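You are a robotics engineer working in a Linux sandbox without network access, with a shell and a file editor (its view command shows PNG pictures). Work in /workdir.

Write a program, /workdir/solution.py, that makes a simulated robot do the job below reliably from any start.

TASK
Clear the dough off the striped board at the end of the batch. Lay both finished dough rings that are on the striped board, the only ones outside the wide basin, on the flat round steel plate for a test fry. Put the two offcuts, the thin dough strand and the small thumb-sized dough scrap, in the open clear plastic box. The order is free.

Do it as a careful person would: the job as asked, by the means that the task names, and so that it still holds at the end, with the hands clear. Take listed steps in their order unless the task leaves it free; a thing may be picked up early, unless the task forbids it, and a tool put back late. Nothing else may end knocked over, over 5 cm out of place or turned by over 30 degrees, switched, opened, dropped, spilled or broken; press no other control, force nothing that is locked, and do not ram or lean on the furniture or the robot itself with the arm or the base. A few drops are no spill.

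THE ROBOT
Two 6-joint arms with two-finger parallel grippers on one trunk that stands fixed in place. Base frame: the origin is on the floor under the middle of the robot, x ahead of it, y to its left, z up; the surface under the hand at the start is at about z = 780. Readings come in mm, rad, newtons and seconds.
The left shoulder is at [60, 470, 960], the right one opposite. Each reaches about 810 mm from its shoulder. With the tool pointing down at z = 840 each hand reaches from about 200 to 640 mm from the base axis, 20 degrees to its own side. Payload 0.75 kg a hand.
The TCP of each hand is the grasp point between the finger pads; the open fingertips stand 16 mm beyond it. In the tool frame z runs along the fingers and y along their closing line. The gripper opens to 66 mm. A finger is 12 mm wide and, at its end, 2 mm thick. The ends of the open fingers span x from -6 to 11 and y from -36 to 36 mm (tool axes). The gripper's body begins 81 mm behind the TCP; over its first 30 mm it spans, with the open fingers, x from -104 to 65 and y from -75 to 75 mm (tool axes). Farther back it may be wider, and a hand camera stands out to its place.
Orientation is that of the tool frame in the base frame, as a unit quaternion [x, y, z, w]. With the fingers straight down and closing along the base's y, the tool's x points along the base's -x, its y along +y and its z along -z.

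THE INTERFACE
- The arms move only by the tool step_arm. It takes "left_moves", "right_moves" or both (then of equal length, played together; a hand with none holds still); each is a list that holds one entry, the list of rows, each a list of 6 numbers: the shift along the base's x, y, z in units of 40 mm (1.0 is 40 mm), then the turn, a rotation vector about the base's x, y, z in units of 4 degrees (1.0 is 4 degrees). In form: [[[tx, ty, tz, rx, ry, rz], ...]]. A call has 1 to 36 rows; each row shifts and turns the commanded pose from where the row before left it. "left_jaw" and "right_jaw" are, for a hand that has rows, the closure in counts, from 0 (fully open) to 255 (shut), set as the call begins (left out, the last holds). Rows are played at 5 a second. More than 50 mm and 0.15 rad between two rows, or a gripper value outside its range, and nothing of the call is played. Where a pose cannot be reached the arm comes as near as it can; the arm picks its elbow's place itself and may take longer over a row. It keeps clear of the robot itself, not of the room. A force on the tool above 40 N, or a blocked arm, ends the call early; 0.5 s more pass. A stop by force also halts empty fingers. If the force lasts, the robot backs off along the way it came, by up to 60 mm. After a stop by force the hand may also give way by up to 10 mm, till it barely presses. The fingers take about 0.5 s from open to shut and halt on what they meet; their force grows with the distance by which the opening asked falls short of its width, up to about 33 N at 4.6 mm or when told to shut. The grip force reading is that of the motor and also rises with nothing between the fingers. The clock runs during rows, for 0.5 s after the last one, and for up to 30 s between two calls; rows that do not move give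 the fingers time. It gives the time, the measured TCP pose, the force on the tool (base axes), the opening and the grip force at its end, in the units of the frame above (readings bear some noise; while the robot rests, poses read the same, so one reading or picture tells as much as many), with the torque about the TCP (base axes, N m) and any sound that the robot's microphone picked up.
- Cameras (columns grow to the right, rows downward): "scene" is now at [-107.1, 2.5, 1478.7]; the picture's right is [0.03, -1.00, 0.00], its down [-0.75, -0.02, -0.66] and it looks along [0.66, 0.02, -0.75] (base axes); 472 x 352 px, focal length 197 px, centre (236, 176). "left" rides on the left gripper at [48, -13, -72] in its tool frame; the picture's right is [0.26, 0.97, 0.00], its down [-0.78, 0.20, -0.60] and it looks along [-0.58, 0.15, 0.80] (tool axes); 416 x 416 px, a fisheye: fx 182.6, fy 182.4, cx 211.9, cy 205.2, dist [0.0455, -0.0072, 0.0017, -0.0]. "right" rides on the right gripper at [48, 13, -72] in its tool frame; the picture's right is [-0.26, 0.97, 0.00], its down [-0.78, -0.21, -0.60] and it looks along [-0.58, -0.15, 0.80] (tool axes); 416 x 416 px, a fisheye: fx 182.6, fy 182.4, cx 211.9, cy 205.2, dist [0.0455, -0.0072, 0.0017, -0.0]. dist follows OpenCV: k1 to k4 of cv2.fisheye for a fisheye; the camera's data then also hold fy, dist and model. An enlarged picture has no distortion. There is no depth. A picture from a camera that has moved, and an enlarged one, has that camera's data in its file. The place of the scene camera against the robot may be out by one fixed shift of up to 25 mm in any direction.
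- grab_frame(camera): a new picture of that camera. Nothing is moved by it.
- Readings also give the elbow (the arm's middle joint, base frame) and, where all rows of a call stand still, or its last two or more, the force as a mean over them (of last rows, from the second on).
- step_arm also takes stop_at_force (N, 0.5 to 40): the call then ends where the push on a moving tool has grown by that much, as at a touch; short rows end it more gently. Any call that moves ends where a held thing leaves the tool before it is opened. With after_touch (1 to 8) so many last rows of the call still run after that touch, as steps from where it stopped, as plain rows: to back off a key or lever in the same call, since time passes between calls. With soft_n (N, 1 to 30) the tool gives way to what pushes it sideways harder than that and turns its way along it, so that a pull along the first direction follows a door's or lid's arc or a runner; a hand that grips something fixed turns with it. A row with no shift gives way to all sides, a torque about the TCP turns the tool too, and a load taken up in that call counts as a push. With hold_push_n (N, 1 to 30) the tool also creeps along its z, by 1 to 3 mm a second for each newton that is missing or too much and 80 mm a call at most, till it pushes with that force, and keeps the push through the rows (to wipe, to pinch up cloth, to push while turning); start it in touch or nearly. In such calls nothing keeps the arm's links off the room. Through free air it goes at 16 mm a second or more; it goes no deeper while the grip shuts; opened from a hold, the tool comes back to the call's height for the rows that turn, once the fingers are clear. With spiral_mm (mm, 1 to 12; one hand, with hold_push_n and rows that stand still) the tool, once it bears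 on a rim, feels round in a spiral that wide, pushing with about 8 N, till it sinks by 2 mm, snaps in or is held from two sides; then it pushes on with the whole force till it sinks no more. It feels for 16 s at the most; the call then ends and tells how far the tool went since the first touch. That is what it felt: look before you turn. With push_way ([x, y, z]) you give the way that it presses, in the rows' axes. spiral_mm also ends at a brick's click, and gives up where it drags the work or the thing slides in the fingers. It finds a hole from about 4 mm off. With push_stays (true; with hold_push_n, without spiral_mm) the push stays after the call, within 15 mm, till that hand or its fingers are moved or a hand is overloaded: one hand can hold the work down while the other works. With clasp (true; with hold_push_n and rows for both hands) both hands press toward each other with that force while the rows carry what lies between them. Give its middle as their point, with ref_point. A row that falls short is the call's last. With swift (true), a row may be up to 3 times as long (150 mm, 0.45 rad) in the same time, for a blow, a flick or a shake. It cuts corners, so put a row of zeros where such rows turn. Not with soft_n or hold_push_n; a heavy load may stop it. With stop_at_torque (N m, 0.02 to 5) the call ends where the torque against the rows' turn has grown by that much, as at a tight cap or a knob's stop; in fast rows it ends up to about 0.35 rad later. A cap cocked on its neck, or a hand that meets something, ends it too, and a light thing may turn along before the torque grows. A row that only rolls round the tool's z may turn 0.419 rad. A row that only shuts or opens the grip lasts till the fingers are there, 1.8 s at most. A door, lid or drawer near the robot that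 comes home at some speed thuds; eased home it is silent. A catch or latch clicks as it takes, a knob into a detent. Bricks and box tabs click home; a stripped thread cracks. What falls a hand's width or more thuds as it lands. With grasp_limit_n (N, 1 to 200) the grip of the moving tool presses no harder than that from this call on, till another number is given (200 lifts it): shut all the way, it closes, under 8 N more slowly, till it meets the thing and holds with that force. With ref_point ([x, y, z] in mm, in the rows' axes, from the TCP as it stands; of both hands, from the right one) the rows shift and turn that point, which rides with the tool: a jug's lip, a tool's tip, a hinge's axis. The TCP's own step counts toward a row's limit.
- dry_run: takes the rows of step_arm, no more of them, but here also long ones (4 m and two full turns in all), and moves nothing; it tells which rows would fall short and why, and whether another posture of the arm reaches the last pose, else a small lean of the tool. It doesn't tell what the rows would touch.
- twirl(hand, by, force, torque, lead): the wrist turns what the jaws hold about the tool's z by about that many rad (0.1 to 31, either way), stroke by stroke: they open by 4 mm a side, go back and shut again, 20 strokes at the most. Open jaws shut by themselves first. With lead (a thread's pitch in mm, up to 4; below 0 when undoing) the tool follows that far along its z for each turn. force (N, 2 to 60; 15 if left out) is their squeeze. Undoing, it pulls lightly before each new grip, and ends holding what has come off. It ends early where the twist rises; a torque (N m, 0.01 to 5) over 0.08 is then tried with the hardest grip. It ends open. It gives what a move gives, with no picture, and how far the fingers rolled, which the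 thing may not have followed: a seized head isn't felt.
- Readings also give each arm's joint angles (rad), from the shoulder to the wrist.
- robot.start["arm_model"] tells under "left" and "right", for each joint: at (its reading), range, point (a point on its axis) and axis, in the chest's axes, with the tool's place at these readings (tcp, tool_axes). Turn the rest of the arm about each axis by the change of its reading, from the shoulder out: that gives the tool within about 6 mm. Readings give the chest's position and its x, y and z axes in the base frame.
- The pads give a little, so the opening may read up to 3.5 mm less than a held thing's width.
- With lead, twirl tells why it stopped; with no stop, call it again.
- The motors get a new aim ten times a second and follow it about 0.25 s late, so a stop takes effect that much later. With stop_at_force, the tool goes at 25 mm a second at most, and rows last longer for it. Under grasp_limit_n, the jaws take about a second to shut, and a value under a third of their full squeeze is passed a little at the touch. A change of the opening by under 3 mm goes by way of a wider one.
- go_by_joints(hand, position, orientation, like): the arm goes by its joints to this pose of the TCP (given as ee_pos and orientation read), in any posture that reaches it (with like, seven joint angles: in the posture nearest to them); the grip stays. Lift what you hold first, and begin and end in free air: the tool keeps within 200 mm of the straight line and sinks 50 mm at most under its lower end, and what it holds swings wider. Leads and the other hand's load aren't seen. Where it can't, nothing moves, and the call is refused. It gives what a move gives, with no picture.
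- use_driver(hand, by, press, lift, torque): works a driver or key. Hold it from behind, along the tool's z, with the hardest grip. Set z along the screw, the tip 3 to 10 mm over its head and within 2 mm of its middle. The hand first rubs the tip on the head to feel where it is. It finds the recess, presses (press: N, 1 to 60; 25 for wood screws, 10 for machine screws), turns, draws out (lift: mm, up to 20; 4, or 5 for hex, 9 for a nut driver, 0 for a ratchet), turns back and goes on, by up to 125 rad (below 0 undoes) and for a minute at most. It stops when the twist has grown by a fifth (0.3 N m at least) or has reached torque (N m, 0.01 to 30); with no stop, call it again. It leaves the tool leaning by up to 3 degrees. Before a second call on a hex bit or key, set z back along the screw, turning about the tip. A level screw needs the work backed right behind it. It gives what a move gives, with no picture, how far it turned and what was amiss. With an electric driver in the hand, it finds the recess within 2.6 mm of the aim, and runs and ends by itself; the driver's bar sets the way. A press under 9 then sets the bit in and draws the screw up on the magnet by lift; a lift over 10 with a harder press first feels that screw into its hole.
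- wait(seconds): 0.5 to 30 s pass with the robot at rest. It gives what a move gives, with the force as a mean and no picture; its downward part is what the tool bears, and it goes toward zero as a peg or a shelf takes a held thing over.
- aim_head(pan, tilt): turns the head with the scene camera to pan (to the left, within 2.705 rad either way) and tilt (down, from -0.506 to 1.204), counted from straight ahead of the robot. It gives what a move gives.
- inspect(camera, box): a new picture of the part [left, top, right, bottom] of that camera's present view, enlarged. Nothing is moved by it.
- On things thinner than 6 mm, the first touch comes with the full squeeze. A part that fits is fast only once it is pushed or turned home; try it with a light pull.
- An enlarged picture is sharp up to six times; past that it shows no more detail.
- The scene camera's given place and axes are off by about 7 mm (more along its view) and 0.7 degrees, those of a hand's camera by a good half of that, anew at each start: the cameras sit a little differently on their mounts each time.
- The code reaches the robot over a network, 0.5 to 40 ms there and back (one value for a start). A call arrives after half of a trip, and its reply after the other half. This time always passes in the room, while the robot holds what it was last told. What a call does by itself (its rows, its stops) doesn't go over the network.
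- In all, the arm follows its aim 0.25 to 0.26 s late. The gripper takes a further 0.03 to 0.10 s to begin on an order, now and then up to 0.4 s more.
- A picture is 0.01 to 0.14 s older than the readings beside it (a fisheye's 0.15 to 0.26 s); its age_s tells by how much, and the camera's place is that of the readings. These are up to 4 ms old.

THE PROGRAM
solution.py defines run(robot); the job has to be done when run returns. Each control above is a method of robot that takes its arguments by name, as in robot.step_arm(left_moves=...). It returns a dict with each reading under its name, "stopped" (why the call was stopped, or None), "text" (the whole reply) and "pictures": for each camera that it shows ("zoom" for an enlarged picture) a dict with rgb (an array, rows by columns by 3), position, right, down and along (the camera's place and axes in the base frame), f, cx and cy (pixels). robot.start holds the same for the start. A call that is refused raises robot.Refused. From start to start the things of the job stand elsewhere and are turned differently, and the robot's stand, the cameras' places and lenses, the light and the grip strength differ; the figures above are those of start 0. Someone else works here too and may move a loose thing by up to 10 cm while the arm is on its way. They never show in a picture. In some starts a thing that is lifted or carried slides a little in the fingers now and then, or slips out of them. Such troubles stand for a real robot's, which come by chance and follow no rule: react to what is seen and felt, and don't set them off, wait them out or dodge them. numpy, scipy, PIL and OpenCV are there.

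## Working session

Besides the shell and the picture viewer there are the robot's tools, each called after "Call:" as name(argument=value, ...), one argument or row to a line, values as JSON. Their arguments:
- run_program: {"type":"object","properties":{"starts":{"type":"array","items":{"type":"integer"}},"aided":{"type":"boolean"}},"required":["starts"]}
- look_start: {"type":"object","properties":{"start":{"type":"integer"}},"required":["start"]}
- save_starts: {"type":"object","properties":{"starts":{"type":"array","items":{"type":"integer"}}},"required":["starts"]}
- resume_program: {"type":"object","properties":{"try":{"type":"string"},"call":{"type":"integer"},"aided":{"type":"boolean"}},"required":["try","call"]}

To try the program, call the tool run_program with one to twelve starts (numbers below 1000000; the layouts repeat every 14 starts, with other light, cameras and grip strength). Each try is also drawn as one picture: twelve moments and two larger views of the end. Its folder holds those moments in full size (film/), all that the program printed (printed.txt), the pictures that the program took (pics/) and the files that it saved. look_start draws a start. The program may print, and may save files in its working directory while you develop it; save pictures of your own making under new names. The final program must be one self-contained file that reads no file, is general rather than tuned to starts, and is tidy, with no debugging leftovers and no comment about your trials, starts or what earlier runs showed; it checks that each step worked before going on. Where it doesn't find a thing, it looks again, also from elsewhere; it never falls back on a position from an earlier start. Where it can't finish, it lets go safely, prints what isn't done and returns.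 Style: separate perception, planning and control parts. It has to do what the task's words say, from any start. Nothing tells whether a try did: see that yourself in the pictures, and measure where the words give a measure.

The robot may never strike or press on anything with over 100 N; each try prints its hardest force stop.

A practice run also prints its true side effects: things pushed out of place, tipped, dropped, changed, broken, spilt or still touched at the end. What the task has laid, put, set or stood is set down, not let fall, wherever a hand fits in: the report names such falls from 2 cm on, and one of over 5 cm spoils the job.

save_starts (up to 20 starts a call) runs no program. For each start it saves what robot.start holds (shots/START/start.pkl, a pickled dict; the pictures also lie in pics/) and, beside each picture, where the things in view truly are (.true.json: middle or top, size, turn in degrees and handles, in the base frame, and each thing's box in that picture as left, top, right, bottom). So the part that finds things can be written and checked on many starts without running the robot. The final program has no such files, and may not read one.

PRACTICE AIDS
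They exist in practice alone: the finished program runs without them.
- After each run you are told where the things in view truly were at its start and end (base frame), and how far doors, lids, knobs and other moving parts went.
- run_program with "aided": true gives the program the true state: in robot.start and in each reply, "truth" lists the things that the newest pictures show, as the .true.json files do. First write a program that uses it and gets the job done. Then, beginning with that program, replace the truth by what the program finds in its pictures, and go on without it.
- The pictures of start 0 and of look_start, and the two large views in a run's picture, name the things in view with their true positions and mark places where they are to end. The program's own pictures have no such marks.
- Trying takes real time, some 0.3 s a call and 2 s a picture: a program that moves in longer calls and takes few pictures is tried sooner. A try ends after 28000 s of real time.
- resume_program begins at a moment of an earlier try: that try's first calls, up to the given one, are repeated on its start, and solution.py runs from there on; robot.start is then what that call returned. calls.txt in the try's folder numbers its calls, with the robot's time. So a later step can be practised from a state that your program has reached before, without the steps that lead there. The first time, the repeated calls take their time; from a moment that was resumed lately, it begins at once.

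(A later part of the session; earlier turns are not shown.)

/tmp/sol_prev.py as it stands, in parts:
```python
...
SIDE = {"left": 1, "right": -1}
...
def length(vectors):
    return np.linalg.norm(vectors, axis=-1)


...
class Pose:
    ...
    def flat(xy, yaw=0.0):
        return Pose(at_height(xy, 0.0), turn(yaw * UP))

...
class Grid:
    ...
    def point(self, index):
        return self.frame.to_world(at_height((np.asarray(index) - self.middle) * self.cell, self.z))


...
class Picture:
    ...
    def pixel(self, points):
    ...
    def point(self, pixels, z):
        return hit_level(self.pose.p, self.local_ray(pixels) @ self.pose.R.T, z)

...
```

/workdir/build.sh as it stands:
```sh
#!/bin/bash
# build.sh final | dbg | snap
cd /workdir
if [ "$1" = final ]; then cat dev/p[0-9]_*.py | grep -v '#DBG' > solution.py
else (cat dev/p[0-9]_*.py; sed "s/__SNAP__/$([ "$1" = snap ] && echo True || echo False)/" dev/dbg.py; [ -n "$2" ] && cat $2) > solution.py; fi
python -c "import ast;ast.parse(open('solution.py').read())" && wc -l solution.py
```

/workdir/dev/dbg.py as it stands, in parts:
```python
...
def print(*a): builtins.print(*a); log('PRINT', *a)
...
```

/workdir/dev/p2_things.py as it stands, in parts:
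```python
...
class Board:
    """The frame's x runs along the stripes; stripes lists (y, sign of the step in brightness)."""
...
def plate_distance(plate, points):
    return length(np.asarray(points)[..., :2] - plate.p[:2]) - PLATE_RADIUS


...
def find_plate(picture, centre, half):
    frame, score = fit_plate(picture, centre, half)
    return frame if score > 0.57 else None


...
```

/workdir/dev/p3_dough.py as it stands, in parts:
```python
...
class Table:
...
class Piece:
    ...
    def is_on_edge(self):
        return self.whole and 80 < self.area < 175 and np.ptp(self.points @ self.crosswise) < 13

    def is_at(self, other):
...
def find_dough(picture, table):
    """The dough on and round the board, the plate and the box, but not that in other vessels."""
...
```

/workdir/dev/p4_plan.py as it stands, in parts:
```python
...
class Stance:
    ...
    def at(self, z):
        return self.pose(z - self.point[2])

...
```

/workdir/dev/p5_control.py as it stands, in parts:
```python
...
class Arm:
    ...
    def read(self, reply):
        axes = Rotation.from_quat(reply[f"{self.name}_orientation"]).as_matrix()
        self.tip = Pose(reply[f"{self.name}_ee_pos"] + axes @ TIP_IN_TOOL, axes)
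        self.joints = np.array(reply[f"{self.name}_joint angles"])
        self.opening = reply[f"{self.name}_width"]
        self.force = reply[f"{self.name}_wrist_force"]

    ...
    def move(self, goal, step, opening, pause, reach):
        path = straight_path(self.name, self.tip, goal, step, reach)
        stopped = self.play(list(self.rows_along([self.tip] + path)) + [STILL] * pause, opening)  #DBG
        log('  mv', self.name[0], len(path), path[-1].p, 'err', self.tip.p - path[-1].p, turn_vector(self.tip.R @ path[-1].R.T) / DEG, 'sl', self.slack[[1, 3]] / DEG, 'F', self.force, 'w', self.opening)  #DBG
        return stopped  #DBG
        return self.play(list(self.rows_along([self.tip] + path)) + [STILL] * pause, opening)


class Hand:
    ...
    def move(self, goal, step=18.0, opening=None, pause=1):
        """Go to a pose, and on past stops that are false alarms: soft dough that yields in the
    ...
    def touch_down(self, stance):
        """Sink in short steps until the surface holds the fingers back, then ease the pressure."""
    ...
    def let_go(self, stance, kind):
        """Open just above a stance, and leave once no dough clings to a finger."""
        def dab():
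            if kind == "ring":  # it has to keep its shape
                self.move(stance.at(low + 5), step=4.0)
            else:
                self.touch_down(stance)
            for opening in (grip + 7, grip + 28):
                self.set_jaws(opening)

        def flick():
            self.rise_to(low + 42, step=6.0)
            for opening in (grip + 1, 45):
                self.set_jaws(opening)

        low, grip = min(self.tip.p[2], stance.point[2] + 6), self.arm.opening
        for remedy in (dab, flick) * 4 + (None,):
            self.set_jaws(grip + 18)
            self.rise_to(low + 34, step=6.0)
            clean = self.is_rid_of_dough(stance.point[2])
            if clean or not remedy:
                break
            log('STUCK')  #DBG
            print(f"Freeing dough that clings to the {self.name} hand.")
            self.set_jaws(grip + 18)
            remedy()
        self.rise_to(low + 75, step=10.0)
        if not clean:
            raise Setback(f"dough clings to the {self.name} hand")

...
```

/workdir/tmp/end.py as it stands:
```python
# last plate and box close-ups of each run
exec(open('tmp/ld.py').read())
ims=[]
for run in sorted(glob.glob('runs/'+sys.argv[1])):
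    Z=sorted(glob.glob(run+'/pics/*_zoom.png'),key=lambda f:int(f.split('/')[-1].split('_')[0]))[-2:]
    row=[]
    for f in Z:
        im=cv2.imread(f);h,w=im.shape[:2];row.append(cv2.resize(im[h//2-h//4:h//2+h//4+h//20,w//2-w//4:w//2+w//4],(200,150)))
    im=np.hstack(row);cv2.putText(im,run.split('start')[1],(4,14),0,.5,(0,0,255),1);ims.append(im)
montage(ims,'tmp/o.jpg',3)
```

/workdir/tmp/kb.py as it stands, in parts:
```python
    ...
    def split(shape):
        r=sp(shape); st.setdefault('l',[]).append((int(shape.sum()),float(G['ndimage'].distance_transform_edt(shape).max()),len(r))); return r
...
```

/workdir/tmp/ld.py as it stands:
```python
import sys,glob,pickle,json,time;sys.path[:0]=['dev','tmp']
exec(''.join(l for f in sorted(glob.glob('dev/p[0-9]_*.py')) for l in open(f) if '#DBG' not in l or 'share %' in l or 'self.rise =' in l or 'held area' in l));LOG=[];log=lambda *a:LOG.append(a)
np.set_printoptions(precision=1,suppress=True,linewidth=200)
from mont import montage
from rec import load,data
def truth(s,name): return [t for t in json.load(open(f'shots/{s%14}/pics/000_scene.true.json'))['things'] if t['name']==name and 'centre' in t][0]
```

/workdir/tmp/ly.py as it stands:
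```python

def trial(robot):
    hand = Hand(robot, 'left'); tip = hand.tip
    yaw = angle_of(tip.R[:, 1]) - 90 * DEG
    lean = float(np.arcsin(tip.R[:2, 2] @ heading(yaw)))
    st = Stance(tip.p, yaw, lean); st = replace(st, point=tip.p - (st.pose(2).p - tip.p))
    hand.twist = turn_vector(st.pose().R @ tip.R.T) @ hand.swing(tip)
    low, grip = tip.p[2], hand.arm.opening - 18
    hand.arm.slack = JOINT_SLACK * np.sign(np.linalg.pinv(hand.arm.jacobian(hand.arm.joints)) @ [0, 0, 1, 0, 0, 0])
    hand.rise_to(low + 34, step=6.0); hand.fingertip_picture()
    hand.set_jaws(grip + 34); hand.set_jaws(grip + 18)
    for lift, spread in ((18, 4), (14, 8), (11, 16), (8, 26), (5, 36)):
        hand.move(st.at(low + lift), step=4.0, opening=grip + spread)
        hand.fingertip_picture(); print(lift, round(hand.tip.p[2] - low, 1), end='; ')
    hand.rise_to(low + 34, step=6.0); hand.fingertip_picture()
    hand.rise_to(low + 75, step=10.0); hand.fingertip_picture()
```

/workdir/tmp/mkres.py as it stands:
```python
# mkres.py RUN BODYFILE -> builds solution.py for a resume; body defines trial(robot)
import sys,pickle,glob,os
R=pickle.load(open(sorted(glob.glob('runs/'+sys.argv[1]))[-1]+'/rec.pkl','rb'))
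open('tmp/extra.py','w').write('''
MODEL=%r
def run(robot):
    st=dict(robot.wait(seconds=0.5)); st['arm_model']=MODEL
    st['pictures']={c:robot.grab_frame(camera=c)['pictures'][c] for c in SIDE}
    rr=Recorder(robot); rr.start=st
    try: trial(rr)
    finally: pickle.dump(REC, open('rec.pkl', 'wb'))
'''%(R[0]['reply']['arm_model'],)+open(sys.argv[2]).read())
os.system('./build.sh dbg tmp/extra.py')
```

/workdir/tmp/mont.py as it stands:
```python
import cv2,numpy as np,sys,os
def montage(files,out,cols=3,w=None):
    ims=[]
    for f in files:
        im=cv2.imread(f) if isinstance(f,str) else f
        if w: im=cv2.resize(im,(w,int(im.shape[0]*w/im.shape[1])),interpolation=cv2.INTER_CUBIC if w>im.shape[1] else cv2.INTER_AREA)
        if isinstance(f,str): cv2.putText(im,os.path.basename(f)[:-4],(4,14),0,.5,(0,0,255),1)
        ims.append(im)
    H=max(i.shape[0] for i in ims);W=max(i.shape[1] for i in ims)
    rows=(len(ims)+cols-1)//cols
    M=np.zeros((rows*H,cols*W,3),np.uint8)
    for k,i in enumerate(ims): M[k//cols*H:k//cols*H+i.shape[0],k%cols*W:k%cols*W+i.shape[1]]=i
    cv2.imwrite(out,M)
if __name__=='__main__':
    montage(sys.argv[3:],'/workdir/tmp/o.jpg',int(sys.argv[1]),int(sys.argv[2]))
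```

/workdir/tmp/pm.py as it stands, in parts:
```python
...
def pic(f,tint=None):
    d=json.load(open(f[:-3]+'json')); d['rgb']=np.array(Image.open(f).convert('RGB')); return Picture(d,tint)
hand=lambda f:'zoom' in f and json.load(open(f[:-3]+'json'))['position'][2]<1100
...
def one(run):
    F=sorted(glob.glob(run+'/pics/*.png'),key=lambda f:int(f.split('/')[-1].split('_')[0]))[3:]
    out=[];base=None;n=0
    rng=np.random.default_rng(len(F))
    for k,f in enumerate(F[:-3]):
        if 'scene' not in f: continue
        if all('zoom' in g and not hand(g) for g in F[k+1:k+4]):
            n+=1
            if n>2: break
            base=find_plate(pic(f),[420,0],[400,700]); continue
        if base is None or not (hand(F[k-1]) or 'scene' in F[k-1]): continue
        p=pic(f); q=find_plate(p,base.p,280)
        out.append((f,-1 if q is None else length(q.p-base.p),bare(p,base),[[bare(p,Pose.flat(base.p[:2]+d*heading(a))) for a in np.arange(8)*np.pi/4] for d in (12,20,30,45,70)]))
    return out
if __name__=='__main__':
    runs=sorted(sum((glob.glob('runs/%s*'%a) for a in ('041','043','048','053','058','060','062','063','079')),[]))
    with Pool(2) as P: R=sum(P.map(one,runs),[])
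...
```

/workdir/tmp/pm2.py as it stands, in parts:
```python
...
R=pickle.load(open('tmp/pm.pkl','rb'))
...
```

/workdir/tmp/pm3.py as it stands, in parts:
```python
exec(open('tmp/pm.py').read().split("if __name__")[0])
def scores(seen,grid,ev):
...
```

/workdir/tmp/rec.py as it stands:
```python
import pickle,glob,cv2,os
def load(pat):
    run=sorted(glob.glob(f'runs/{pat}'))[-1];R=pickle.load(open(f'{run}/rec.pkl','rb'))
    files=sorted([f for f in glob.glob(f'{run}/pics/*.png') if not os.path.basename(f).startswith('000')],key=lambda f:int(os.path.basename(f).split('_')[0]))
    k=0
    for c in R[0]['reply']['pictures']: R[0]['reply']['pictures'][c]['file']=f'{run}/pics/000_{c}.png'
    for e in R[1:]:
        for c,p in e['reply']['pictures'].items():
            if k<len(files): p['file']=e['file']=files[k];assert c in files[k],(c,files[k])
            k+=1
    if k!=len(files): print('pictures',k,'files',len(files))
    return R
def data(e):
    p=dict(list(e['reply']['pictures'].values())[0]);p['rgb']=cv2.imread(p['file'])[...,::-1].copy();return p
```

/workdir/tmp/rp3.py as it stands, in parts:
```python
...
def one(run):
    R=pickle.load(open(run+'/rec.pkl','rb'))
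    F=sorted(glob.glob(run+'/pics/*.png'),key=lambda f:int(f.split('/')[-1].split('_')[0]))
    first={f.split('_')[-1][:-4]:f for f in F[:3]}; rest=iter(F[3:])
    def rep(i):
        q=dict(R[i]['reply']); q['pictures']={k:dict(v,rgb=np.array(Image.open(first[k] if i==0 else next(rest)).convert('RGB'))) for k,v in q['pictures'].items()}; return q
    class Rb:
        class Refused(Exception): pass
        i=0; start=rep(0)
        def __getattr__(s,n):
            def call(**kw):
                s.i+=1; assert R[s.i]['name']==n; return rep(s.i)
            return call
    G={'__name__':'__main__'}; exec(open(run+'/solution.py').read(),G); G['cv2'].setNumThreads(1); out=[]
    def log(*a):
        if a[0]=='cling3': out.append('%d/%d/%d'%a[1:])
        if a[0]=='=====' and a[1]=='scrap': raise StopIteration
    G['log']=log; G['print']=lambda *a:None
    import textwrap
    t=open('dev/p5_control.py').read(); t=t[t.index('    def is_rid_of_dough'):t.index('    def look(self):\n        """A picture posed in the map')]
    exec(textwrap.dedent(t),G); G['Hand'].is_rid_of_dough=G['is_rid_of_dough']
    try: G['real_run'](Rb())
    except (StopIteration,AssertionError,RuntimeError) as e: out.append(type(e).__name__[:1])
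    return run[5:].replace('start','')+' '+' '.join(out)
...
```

Call:
resume_program(
  try="084_start3025",
  call=101,
)

```text
start 3025: the program crashed; ended at 112 s after 9 calls; force stops 0; side effects: ring is still touched; picture: runs/085_start3025/film.png
truly, at the start (base frame, mm): steel plate top [350.0, 220.0, 784.0], turned -90.0 degrees; dough ring middle [430.0, 60.0, 798.0]; dough strand middle [491.0, -90.0, 798.0]; food box middle [279.0, -181.0, 810.0], turned -13.0 degrees; dough scrap middle [448.0, -171.0, 804.0]; striped board middle [490.0, -57.0, 788.0], turned -90.0 degrees; steel plate middle [350.0, 220.0, 792.0], turned -90.0 degrees
truly, at the end (base frame, mm): dough ring middle [322.0, 230.0, 786.0]; steel plate top [349.0, 222.0, 784.0], turned -90.0 degrees; dough ring middle [378.0, 235.0, 795.0]; dough strand middle [491.0, -89.0, 798.0]; food box middle [279.0, -181.0, 810.0], turned -13.0 degrees; dough scrap middle [448.0, -171.0, 804.0]; steel plate middle [349.0, 222.0, 792.0], turned -90.0 degrees; hanging ring middle [487.0, 105.0, 785.0], turned to -0.4 degrees (shut -1.0, open 100.0); striped board middle [490.0, -56.0, 788.0], turned -90.0 degrees; white pail middle [550.0, 470.0, 916.0], turned -90.0 degrees; lid middle [350.0, -520.0, 798.0], turned -90.0 degrees; small steel tin middle [723.0, 355.0, 815.0], turned -90.0 degrees; small steel tin lid middle [723.0, 355.0, 846.0], turned -90.0 degrees; small steel dish middle [724.0, 350.0, 869.0], turned -90.0 degrees; pail lid middle [550.0, 470.0, 1048.0], turned -90.0 degrees
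truly, parts that move: pail handle turns from 0 (shut) to 200 (open) degrees: -0 at the start, -0 to -0 on the way, -0 at the end; hanging ring turns from -1 (shut) to 100 (open) degrees: -0.4 at the start, -0.4 to -0.4 on the way, -0.4 at the end
Traceback (most recent call last):
  File "solution.py", line 1632, in run
    try: trial(rr)
         ~~~~~^^^^
  File "solution.py", line 1647, in trial
    hand.fingertip_picture(); print(lift, round(hand.tip.p[2] - low, 1), end='; ')
                              ~~~~~^^^^^^^^^^^^^^^^^^^^^^^^^^^^^^^^^^^^^^^^^^^^^^^
TypeError: print() got an unexpected keyword argument 'end'
```

```bash
cd /workdir && cat > tmp/m4.py <<'E'
exec(open('tmp/ld.py').read())
run=sorted(glob.glob('runs/*'))[-1];print(run)
F=sorted(glob.glob(run+'/pics/*zoom.png'),key=lambda f:int(f.split('/')[-1].split('_')[0]))
montage([cv2.resize(cv2.imread(f),(180,180),interpolation=cv2.INTER_AREA) for f in F[-8:]],'tmp/o.jpg',8)
E
python tmp/m4.py
```

```text
runs/085_start3025
```

View /workdir/tmp/o.jpg

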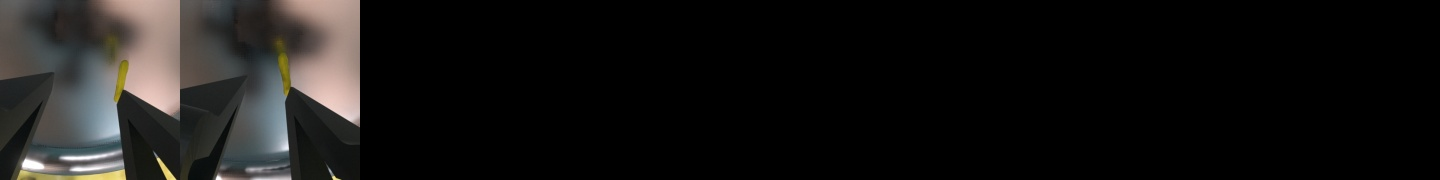

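```bash
cd /workdir && sed -i "s/, end='; ')/)/" tmp/ly.py && python tmp/mkres.py 080_start3008 tmp/ly.py
```

```text
1649 solution.py
```

Call:
resume_program(
  try="084_start3025",
  call=101,
)

```text
start 3025: the program ran to its end; ended at 119 s after 21 calls; force stops 0; side effects: none; picture: runs/086_start3025/film.png
truly, at the start (base frame, mm): steel plate top [350.0, 220.0, 784.0], turned -90.0 degrees; dough ring middle [430.0, 60.0, 798.0]; dough strand middle [491.0, -90.0, 798.0]; food box middle [279.0, -181.0, 810.0], turned -13.0 degrees; dough scrap middle [448.0, -171.0, 804.0]; striped board middle [490.0, -57.0, 788.0], turned -90.0 degrees; steel plate middle [350.0, 220.0, 792.0], turned -90.0 degrees
truly, at the end (base frame, mm): dough ring middle [322.0, 230.0, 786.0]; steel plate top [349.0, 222.0, 784.0], turned -90.0 degrees; dough ring middle [395.0, 257.0, 787.0]; dough strand middle [491.0, -89.0, 798.0]; food box middle [279.0, -181.0, 810.0], turned -13.0 degrees; dough scrap middle [448.0, -171.0, 804.0]; steel plate middle [349.0, 222.0, 792.0], turned -90.0 degrees; hanging ring middle [487.0, 105.0, 785.0], turned to -0.4 degrees (shut -1.0, open 100.0); white pail middle [550.0, 470.0, 916.0], turned -90.0 degrees; striped board middle [490.0, -56.0, 788.0], turned -90.0 degrees; pail lid middle [550.0, 470.0, 1048.0], turned -90.0 degrees; lid middle [350.0, -520.0, 798.0], turned -90.0 degrees; small steel dish middle [724.0, 350.0, 869.0], turned -90.0 degrees; small steel tin middle [723.0, 355.0, 815.0], turned -90.0 degrees
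truly, parts that move: hanging ring turns from -1 (shut) to 100 (open) degrees: -0.4 at the start, -0.4 to -0.4 on the way, -0.4 at the end
18 15.6
14 14.6
11 11.5
8 7.9
5 5.3
```

```bash
cd /workdir && python tmp/m4.py
```

```text
runs/086_start3025
```

View /workdir/tmp/o.jpg

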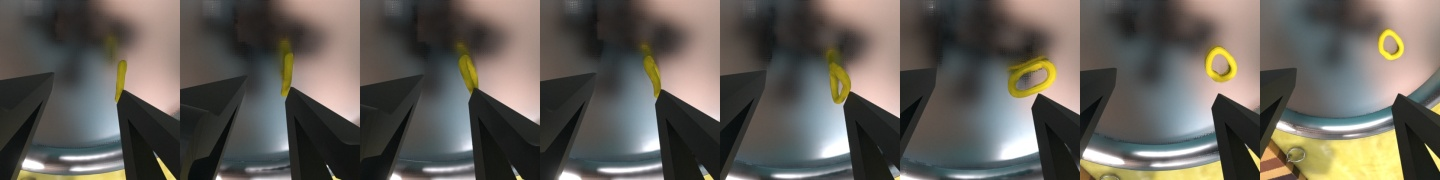

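```bash
cd /workdir && python - <<'E'
def sub(f,a,b):
    s=open(f).read(); assert s.count(a)==1,(f,a,s.count(a)); open(f,'w').write(s.replace(a,b))
f='dev/p5_control.py'
sub(f,'''        def dab():
            if kind == "ring":  # it has to keep its shape
                self.move(stance.at(low + 5), step=4.0)
            else:
                self.touch_down(stance)
''','''        def lay_over():
            """A ring hangs from a finger on its edge, and comes to lie flat as that moves aside."""
            for lift, spread in ((18, 4), (14, 8), (11, 16), (8, 26), (5, 36)):
                self.move(stance.at(low + lift), step=4.0, opening=grip + spread)

        def dab():
            self.touch_down(stance)
''')
sub(f,'for remedy in (dab, flick) * 4','for remedy in (lay_over if kind == "ring" else dab, flick) * 4')
E
./build.sh final
cat > tmp/eg.py <<'E'
exec(open('tmp/pm.py').read().split("if __name__")[0])
def two(run):
    F=sorted(glob.glob(run+'/pics/*.png'),key=lambda f:int(f.split('/')[-1].split('_')[0]))[3:]
    plate=find_plate(pic([f for f in F if 'scene' in f][0]),[420,0],[400,700]); out=[]
    T=Table(Board(Pose.flat([2000,0])),plate,Pose.flat([2000,500]))
    tint={h:pic([f for f in F if h in f][0]).tint for h in SIDE}
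    for k,f in enumerate(F):
        h=f.split('_')[-1][:-4]
        if h in SIDE and k>8 and hand(F[k-1]):
            p=pic(f,tint[h])
            if plate_distance(plate,p.point([208,150],784))>-20: continue
            for q in find_dough(p,T):
                if q.support=='plate' and q.whole and q.area>50:
                    out.append((round(float(np.ptp(q.points@q.crosswise)),1),q.area,round(float(length(q.points-q.centre).min()),1),run[5:].replace('_start',' '),f,p.pixel(q.centre)))
    return out
if __name__=='__main__':
    runs=sorted(sum((glob.glob('runs/%s*'%a) for a in ('053','058','060','062','063','068','074','079','08[0-4]')),[]))
    with Pool(2) as P: R=sorted(sum(P.map(two,runs),[]),key=lambda r:r[0])
    ims=[]
    for r in R[:48]:
        u,v=r[5].astype(int); im=cv2.resize(np.pad(cv2.imread(r[4]),((30,30),(30,30),(0,0)))[v:v+60,u:u+60],(110,110),interpolation=cv2.INTER_CUBIC)
        cv2.putText(im,'%.1f %d %.1f'%r[:3],(2,11),0,.42,(0,0,255),1);cv2.putText(im,r[3],(2,106),0,.38,(255,0,0),1);ims.append(im)
    print(len(R)); montage(ims,'tmp/o.jpg',12)
E
timeout 560 python tmp/eg.py
```

```text
1559 solution.py
252
```

View /workdir/tmp/o.jpg

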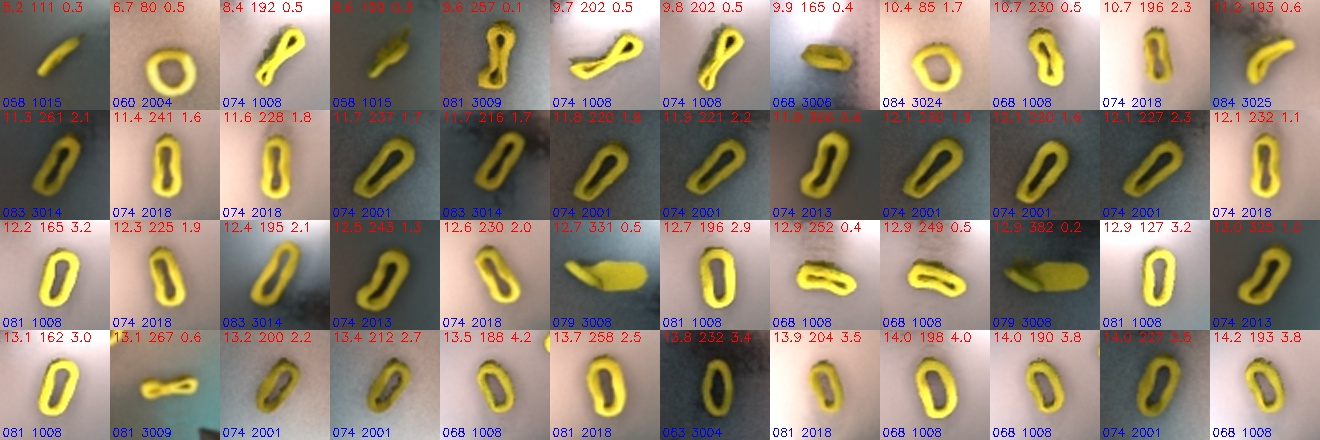

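```bash
cd /workdir && python - <<'E'
def sub(f,a,b):
    s=open(f).read(); assert s.count(a)==1,(f,a,s.count(a)); open(f,'w').write(s.replace(a,b))
sub('dev/p3_dough.py','''        return self.whole and 80 < self.area < 175 and np.ptp(self.points @ self.crosswise) < 13
''','''        """Seen from above, a ring on its edge is narrow and shows no hole."""
        solid = length(self.points - self.centre).min() < 1
        return self.whole and solid and self.area > 90 and np.ptp(self.points @ self.crosswise) < 13
''')
E
./build.sh final; awk 'length>108' solution.py; grep -n -E '[^.]log\(|snap\(|DBG|truth|pickle|open\(' solution.py; grep -n "def let_go" -A34 solution.py
```

```text
1561 solution.py
1178:    def let_go(self, stance, kind):
1179-        """Open just above a stance, and leave once no dough clings to a finger."""
1180-        def lay_over():
1181-            """A ring hangs from a finger on its edge, and comes to lie flat as that moves aside."""
1182-            for lift, spread in ((18, 4), (14, 8), (11, 16), (8, 26), (5, 36)):
1183-                self.move(stance.at(low + lift), step=4.0, opening=grip + spread)
1184-
1185-        def dab():
1186-            self.touch_down(stance)
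1187-            for opening in (grip + 7, grip + 28):
1188-                self.set_jaws(opening)
1189-
1190-        def flick():
1191-            self.rise_to(low + 42, step=6.0)
1192-            for opening in (grip + 1, 45):
1193-                self.set_jaws(opening)
1194-
1195-        low, grip = min(self.tip.p[2], stance.point[2] + 6), self.arm.opening
1196-        for remedy in (lay_over if kind == "ring" else dab, flick) * 4 + (None,):
1197-            self.set_jaws(grip + 18)
1198-            self.rise_to(low + 34, step=6.0)
1199-            clean = self.is_rid_of_dough(stance.point[2])
1200-            if clean or not remedy:
1201-                break
1202-            print(f"Freeing dough that clings to the {self.name} hand.")
1203-            self.set_jaws(grip + 18)
1204-            remedy()
1205-        self.rise_to(low + 75, step=10.0)
1206-        if not clean:
1207-            raise Setback(f"dough clings to the {self.name} hand")
1208-
1209-    def stroke(self, start, end):
1210-        """Pass the shut fingers from one stance to another, too high to touch dough that lies flat."""
1211-        self.move(start.pose(30), step=10.0, opening=5)
1212-        for pose in (start.pose(16), start.pose(10), end.pose(10)):
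```

Call:
run_program(
  starts=[3028,3029,3030,3031,3032,3033,3034],
)

```text
start 3028: the program ran to its end; ended at 213 s after 198 calls; force stops 0; side effects: none; picture: runs/087_start3028/film.png
truly, at the start (base frame, mm): steel plate top [350.0, 220.0, 784.0], turned -90.0 degrees; dough ring middle [430.0, 60.0, 798.0]; dough strand middle [491.0, -90.0, 798.0]; food box middle [264.0, -160.0, 810.0], turned 109.0 degrees; dough scrap middle [448.0, -171.0, 804.0]; steel plate middle [350.0, 220.0, 792.0], turned -90.0 degrees; pail lid middle [551.0, 469.0, 1048.0], turned -90.0 degrees; striped board middle [490.0, -57.0, 788.0], turned -90.0 degrees; white pail middle [551.0, 469.0, 916.0], turned -90.0 degrees; hanging ring middle [487.0, 105.0, 785.0], turned to -0.4 degrees (shut -1.0, open 100.0); pail handle middle [486.0, 552.0, 982.0], turned to -0.0 degrees (shut 0.0, open 200.0); small steel dish middle [724.0, 350.0, 869.0], turned -90.0 degrees; small steel tin lid middle [723.0, 354.0, 846.0], turned -90.0 degrees; small steel tin middle [723.0, 354.0, 815.0], turned -90.0 degrees; dough lump middle [730.0, -162.0, 812.0]
truly, at the end (base frame, mm): dough ring middle [325.0, 219.0, 786.0]; steel plate top [349.0, 221.0, 784.0], turned -90.0 degrees; dough ring middle [382.0, 225.0, 786.0]; dough strand middle [264.0, -183.0, 787.0]; food box middle [264.0, -160.0, 810.0], turned 109.0 degrees; dough scrap middle [258.0, -141.0, 794.0]; pail lid middle [551.0, 469.0, 1048.0], turned -90.0 degrees; pail handle middle [486.0, 552.0, 982.0], turned to -0.0 degrees (shut 0.0, open 200.0); steel plate middle [349.0, 221.0, 792.0], turned -90.0 degrees; lid middle [350.0, -520.0, 798.0], turned -90.0 degrees; white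 pail middle [551.0, 469.0, 916.0], turned -90.0 degrees; hanging ring middle [487.0, 105.0, 785.0], turned to -0.4 degrees (shut -1.0, open 100.0)
truly, parts that move: hanging ring turns from -1 (shut) to 100 (open) degrees: -0.4 at the start, -0.4 to -0.4 on the way, -0.4 at the end; pail handle turns from 0 (shut) to 200 (open) degrees: -0 at the start, -0 to -0 on the way, -0 at the end

start 3029: the program ran to its end; ended at 309 s after 282 calls; force stops 0; side effects: none; picture: runs/087_start3029/film.png
truly, at the start (base frame, mm): steel plate top [400.0, 220.0, 784.0], turned -90.0 degrees; dough ring middle [480.0, 60.0, 798.0]; dough strand middle [541.0, -90.0, 798.0]; food box middle [362.0, -204.0, 810.0], turned -89.0 degrees; dough scrap middle [498.0, -171.0, 804.0]; steel plate middle [400.0, 220.0, 792.0], turned -90.0 degrees; striped board middle [540.0, -57.0, 788.0], turned -90.0 degrees
truly, at the end (base frame, mm): dough ring middle [373.0, 228.0, 786.0]; steel plate top [400.0, 220.0, 784.0], turned -90.0 degrees; dough ring middle [424.0, 235.0, 786.0]; dough strand middle [357.0, -222.0, 788.0]; food box middle [362.0, -204.0, 810.0], turned -89.0 degrees; dough scrap middle [363.0, -174.0, 791.0]; steel plate middle [400.0, 220.0, 792.0], turned -90.0 degrees; pail lid middle [600.0, 470.0, 1048.0], turned -90.0 degrees; lid middle [400.0, -520.0, 798.0], turned -90.0 degrees; white pail middle [600.0, 470.0, 916.0], turned -90.0 degrees
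truly, parts that move: pail handle turns from 0 (shut) to 200 (open) degrees: -0 at the start, -0 to -0 on the way, -0 at the end; hanging ring turns from -1 (shut) to 100 (open) degrees: -0.4 at the start, -0.4 to -0.4 on the way, -0.4 at the end
Setback: the ring was not picked up
Laying down a ring that stands on its edge.
Laying down a ring that stands on its edge.
Laying down a ring that stands on its edge.
Freeing dough that clings to the right hand.

start 3030: the program ran to its end; ended at 204 s after 195 calls; force stops 0; side effects: none; picture: runs/087_start3030/film.png
truly, at the start (base frame, mm): dough ring middle [510.0, 60.0, 798.0]; steel plate top [350.0, 220.0, 784.0], turned -90.0 degrees; dough ring middle [430.0, 60.0, 798.0]; dough strand middle [491.0, -90.0, 798.0]; food box middle [264.0, -194.0, 810.0], turned -84.0 degrees; dough scrap middle [448.0, -171.0, 804.0]; steel plate middle [350.0, 220.0, 792.0], turned -90.0 degrees; striped board middle [490.0, -57.0, 788.0], turned -90.0 degrees; pail lid middle [550.0, 470.0, 1048.0], turned -90.0 degrees; white pail middle [550.0, 470.0, 916.0], turned -90.0 degrees; pail handle middle [486.0, 552.0, 982.0], turned to -0.0 degrees (shut 0.0, open 200.0); lid middle [350.0, -520.0, 798.0], turned -90.0 degrees
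truly, at the end (base frame, mm): dough ring middle [324.0, 228.0, 786.0]; steel plate top [349.0, 221.0, 784.0], turned -90.0 degrees; dough ring middle [382.0, 227.0, 786.0]; dough strand middle [258.0, -193.0, 789.0]; food box middle [264.0, -194.0, 810.0], turned -84.0 degrees; dough scrap middle [267.0, -204.0, 793.0]; pail lid middle [550.0, 470.0, 1048.0], turned -90.0 degrees; pail handle middle [486.0, 552.0, 982.0], turned to -0.0 degrees (shut 0.0, open 200.0); steel plate middle [349.0, 221.0, 792.0], turned -90.0 degrees; lid middle [350.0, -520.0, 798.0], turned -90.0 degrees; white pail middle [550.0, 470.0, 916.0], turned -90.0 degrees; hanging ring middle [487.0, 105.0, 785.0], turned to -0.4 degrees (shut -1.0, open 100.0)
truly, parts that move: pail handle turns from 0 (shut) to 200 (open) degrees: -0 at the start, -0 to -0 on the way, -0 at the end; hanging ring turns from -1 (shut) to 100 (open) degrees: -0.4 at the start, -0.4 to -0.4 on the way, -0.4 at the end

start 3031: the program ran to its end; ended at 223 s after 210 calls; force stops 0; side effects: none; picture: runs/087_start3031/film.png
truly, at the start (base frame, mm): dough ring middle [510.0, 60.0, 798.0]; steel plate top [350.0, 220.0, 784.0], turned -90.0 degrees; dough ring middle [430.0, 60.0, 798.0]; food box middle [276.0, -220.0, 810.0], turned -109.0 degrees; dough scrap middle [448.0, -171.0, 804.0]; steel plate middle [350.0, 220.0, 792.0], turned -90.0 degrees; striped board middle [490.0, -57.0, 788.0], turned -90.0 degrees; lid middle [350.0, -520.0, 798.0], turned -90.0 degrees; pail lid middle [551.0, 469.0, 1048.0], turned -90.0 degrees; steel mixing bowl middle [735.0, -202.0, 821.0], turned -90.0 degrees; white pail middle [551.0, 469.0, 916.0], turned -90.0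 degrees; dough lump middle [730.0, -162.0, 812.0]; pail handle middle [486.0, 552.0, 982.0], turned to -0.0 degrees (shut 0.0, open 200.0)
truly, at the end (base frame, mm): dough ring middle [324.0, 227.0, 786.0]; steel plate top [350.0, 220.0, 784.0], turned -90.0 degrees; dough ring middle [378.0, 218.0, 786.0]; dough strand middle [261.0, -245.0, 789.0]; food box middle [276.0, -220.0, 810.0], turned -109.0 degrees; dough scrap middle [288.0, -204.0, 793.0]; pail lid middle [551.0, 469.0, 1048.0], turned -90.0 degrees; pail handle middle [486.0, 552.0, 982.0], turned to -0.0 degrees (shut 0.0, open 200.0); steel plate middle [350.0, 220.0, 792.0], turned -90.0 degrees; lid middle [350.0, -520.0, 798.0], turned -90.0 degrees; white pail middle [551.0, 469.0, 916.0], turned -90.0 degrees; hanging ring middle [487.0, 105.0, 785.0], turned to -0.4 degrees (shut -1.0, open 100.0)
truly, parts that move: pail handle turns from 0 (shut) to 200 (open) degrees: -0 at the start, -0 to -0 on the way, -0 at the end; hanging ring turns from -1 (shut) to 100 (open) degrees: -0.4 at the start, -0.4 to -0.4 on the way, -0.4 at the end
Freeing dough that clings to the right hand.

start 3032: the program ran to its end; ended at 253 s after 236 calls; force stops 0; side effects: none; picture: runs/087_start3032/film.png
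truly, at the start (base frame, mm): steel plate top [350.0, 220.0, 784.0], turned -90.0 degrees; dough ring middle [430.0, 60.0, 798.0]; dough strand middle [491.0, -90.0, 798.0]; food box middle [264.0, -142.0, 810.0], turned -86.0 degrees; dough scrap middle [448.0, -171.0, 804.0]; steel plate middle [350.0, 220.0, 792.0], turned -90.0 degrees; striped board middle [490.0, -57.0, 788.0], turned -90.0 degrees; pail lid middle [551.0, 469.0, 1048.0], turned -90.0 degrees; white pail middle [551.0, 469.0, 916.0], turned -90.0 degrees; pail handle middle [486.0, 552.0, 982.0], turned to -0.0 degrees (shut 0.0, open 200.0)
truly, at the end (base frame, mm): dough ring middle [293.0, 194.0, 786.0]; steel plate top [349.0, 221.0, 784.0], turned -90.0 degrees; dough ring middle [317.0, 234.0, 786.0]; dough strand middle [260.0, -165.0, 786.0]; food box middle [264.0, -142.0, 810.0], turned -86.0 degrees; dough scrap middle [261.0, -120.0, 794.0]; pail lid middle [551.0, 469.0, 1048.0], turned -90.0 degrees; pail handle middle [486.0, 552.0, 982.0], turned to -0.0 degrees (shut 0.0, open 200.0); steel plate middle [349.0, 221.0, 792.0], turned -90.0 degrees; lid middle [350.0, -520.0, 798.0], turned -90.0 degrees; white pail middle [551.0, 469.0, 916.0], turned -90.0 degrees; hanging ring middle [487.0, 105.0, 785.0], turned to -0.4 degrees (shut -1.0, open 100.0)
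truly, parts that move: pail handle turns from 0 (shut) to 200 (open) degrees: -0 at the start, -0 to -0 on the way, -0 at the end; hanging ring turns from -1 (shut) to 100 (open) degrees: -0.4 at the start, -0.4 to -0.4 on the way, -0.4 at the end
Freeing dough that clings to the left hand.
Freeing dough that clings to the left hand.
Freeing dough that clings to the left hand.

start 3033: the program ran to its end; ended at 227 s after 216 calls; force stops 0; side effects: none; picture: runs/087_start3033/film.png
truly, at the start (base frame, mm): dough ring middle [510.0, 60.0, 798.0]; steel plate top [350.0, 220.0, 784.0], turned -90.0 degrees; dough ring middle [430.0, 60.0, 798.0]; dough strand middle [491.0, -90.0, 798.0]; food box middle [263.0, -140.0, 810.0], turned 98.0 degrees; dough scrap middle [448.0, -171.0, 804.0]; steel plate middle [350.0, 220.0, 792.0], turned -90.0 degrees; striped board middle [490.0, -57.0, 788.0], turned -90.0 degrees; pail lid middle [550.0, 470.0, 1048.0], turned -90.0 degrees; white pail middle [550.0, 470.0, 916.0], turned -90.0 degrees; pail handle middle [486.0, 552.0, 982.0], turned to -0.0 degrees (shut 0.0, open 200.0)
truly, at the end (base frame, mm): dough ring middle [322.0, 231.0, 786.0]; steel plate top [349.0, 221.0, 784.0], turned -90.0 degrees; dough ring middle [371.0, 196.0, 786.0]; dough strand middle [273.0, -175.0, 788.0]; food box middle [263.0, -140.0, 810.0], turned 98.0 degrees; dough scrap middle [258.0, -120.0, 793.0]; pail lid middle [550.0, 470.0, 1048.0], turned -90.0 degrees; pail handle middle [486.0, 552.0, 982.0], turned to -0.0 degrees (shut 0.0, open 200.0); steel plate middle [349.0, 221.0, 792.0], turned -90.0 degrees; lid middle [350.0, -520.0, 798.0], turned -90.0 degrees; white pail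 middle [550.0, 470.0, 916.0], turned -90.0 degrees; bottle cap middle [290.0, 750.0, 1028.0], turned -90.0 degrees; hanging ring middle [487.0, 105.0, 785.0], turned to -0.4 degrees (shut -1.0, open 100.0)
truly, parts that move: pail handle turns from 0 (shut) to 200 (open) degrees: -0 at the start, -0 to -0 on the way, -0 at the end; hanging ring turns from -1 (shut) to 100 (open) degrees: -0.4 at the start, -0.4 to -0.4 on the way, -0.4 at the end
Freeing dough that clings to the right hand.

start 3034: the program ran to its end; ended at 213 s after 201 calls; force stops 0; side effects: none; picture: runs/087_start3034/film.png
truly, at the start (base frame, mm): dough ring middle [510.0, 60.0, 798.0]; steel plate top [350.0, 220.0, 784.0], turned -90.0 degrees; dough ring middle [430.0, 60.0, 798.0]; dough strand middle [491.0, -90.0, 798.0]; food box middle [285.0, -7.0, 810.0], turned 178.0 degrees; dough scrap middle [448.0, -171.0, 804.0]; pail lid middle [551.0, 469.0, 1048.0], turned -90.0 degrees; pail handle middle [486.0, 552.0, 982.0], turned to -0.0 degrees (shut 0.0, open 200.0); white pail middle [551.0, 469.0, 916.0], turned -90.0 degrees; striped board middle [490.0, -57.0, 788.0], turned -90.0 degrees; hanging ring middle [487.0, 105.0, 785.0], turned to -0.4 degrees (shut -1.0, open 100.0); steel plate middle [350.0, 220.0, 792.0], turned -90.0 degrees; small steel dish middle [724.0, 350.0, 869.0], turned -90.0 degrees; small steel tin lid middle [723.0, 354.0, 846.0], turned -90.0 degrees; bottle cap middle [290.0, 750.0, 1028.0], turned -90.0 degrees; small steel tin middle [723.0, 354.0, 815.0], turned -90.0 degrees
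truly, at the end (base frame, mm): dough ring middle [326.0, 230.0, 786.0]; steel plate top [350.0, 220.0, 784.0], turned -90.0 degrees; dough ring middle [381.0, 223.0, 786.0]; dough strand middle [271.0, -7.0, 788.0]; food box middle [285.0, -7.0, 810.0], turned 178.0 degrees; dough scrap middle [300.0, -5.0, 793.0]; pail lid middle [551.0, 469.0, 1048.0], turned -90.0 degrees; pail handle middle [486.0, 552.0, 982.0], turned to -0.0 degrees (shut 0.0, open 200.0); steel plate middle [350.0, 220.0, 792.0], turned -90.0 degrees; white pail middle [551.0, 469.0, 916.0], turned -90.0 degrees; lid middle [350.0, -520.0, 798.0], turned -90.0 degrees; bottle cap middle [290.0, 750.0, 1028.0], turned -90.0 degrees; hanging ring middle [487.0, 105.0, 785.0], turned to -0.4 degrees (shut -1.0, open 100.0)
truly, parts that move: pail handle turns from 0 (shut) to 200 (open) degrees: -0 at the start, -0 to -0 on the way, -0 at the end; hanging ring turns from -1 (shut) to 100 (open) degrees: -0.4 at the start, -0.4 to -0.4 on the way, -0.4 at the end
```

```bash
cd /workdir && python tmp/end.py '087*'
```

```text
(no output)
```

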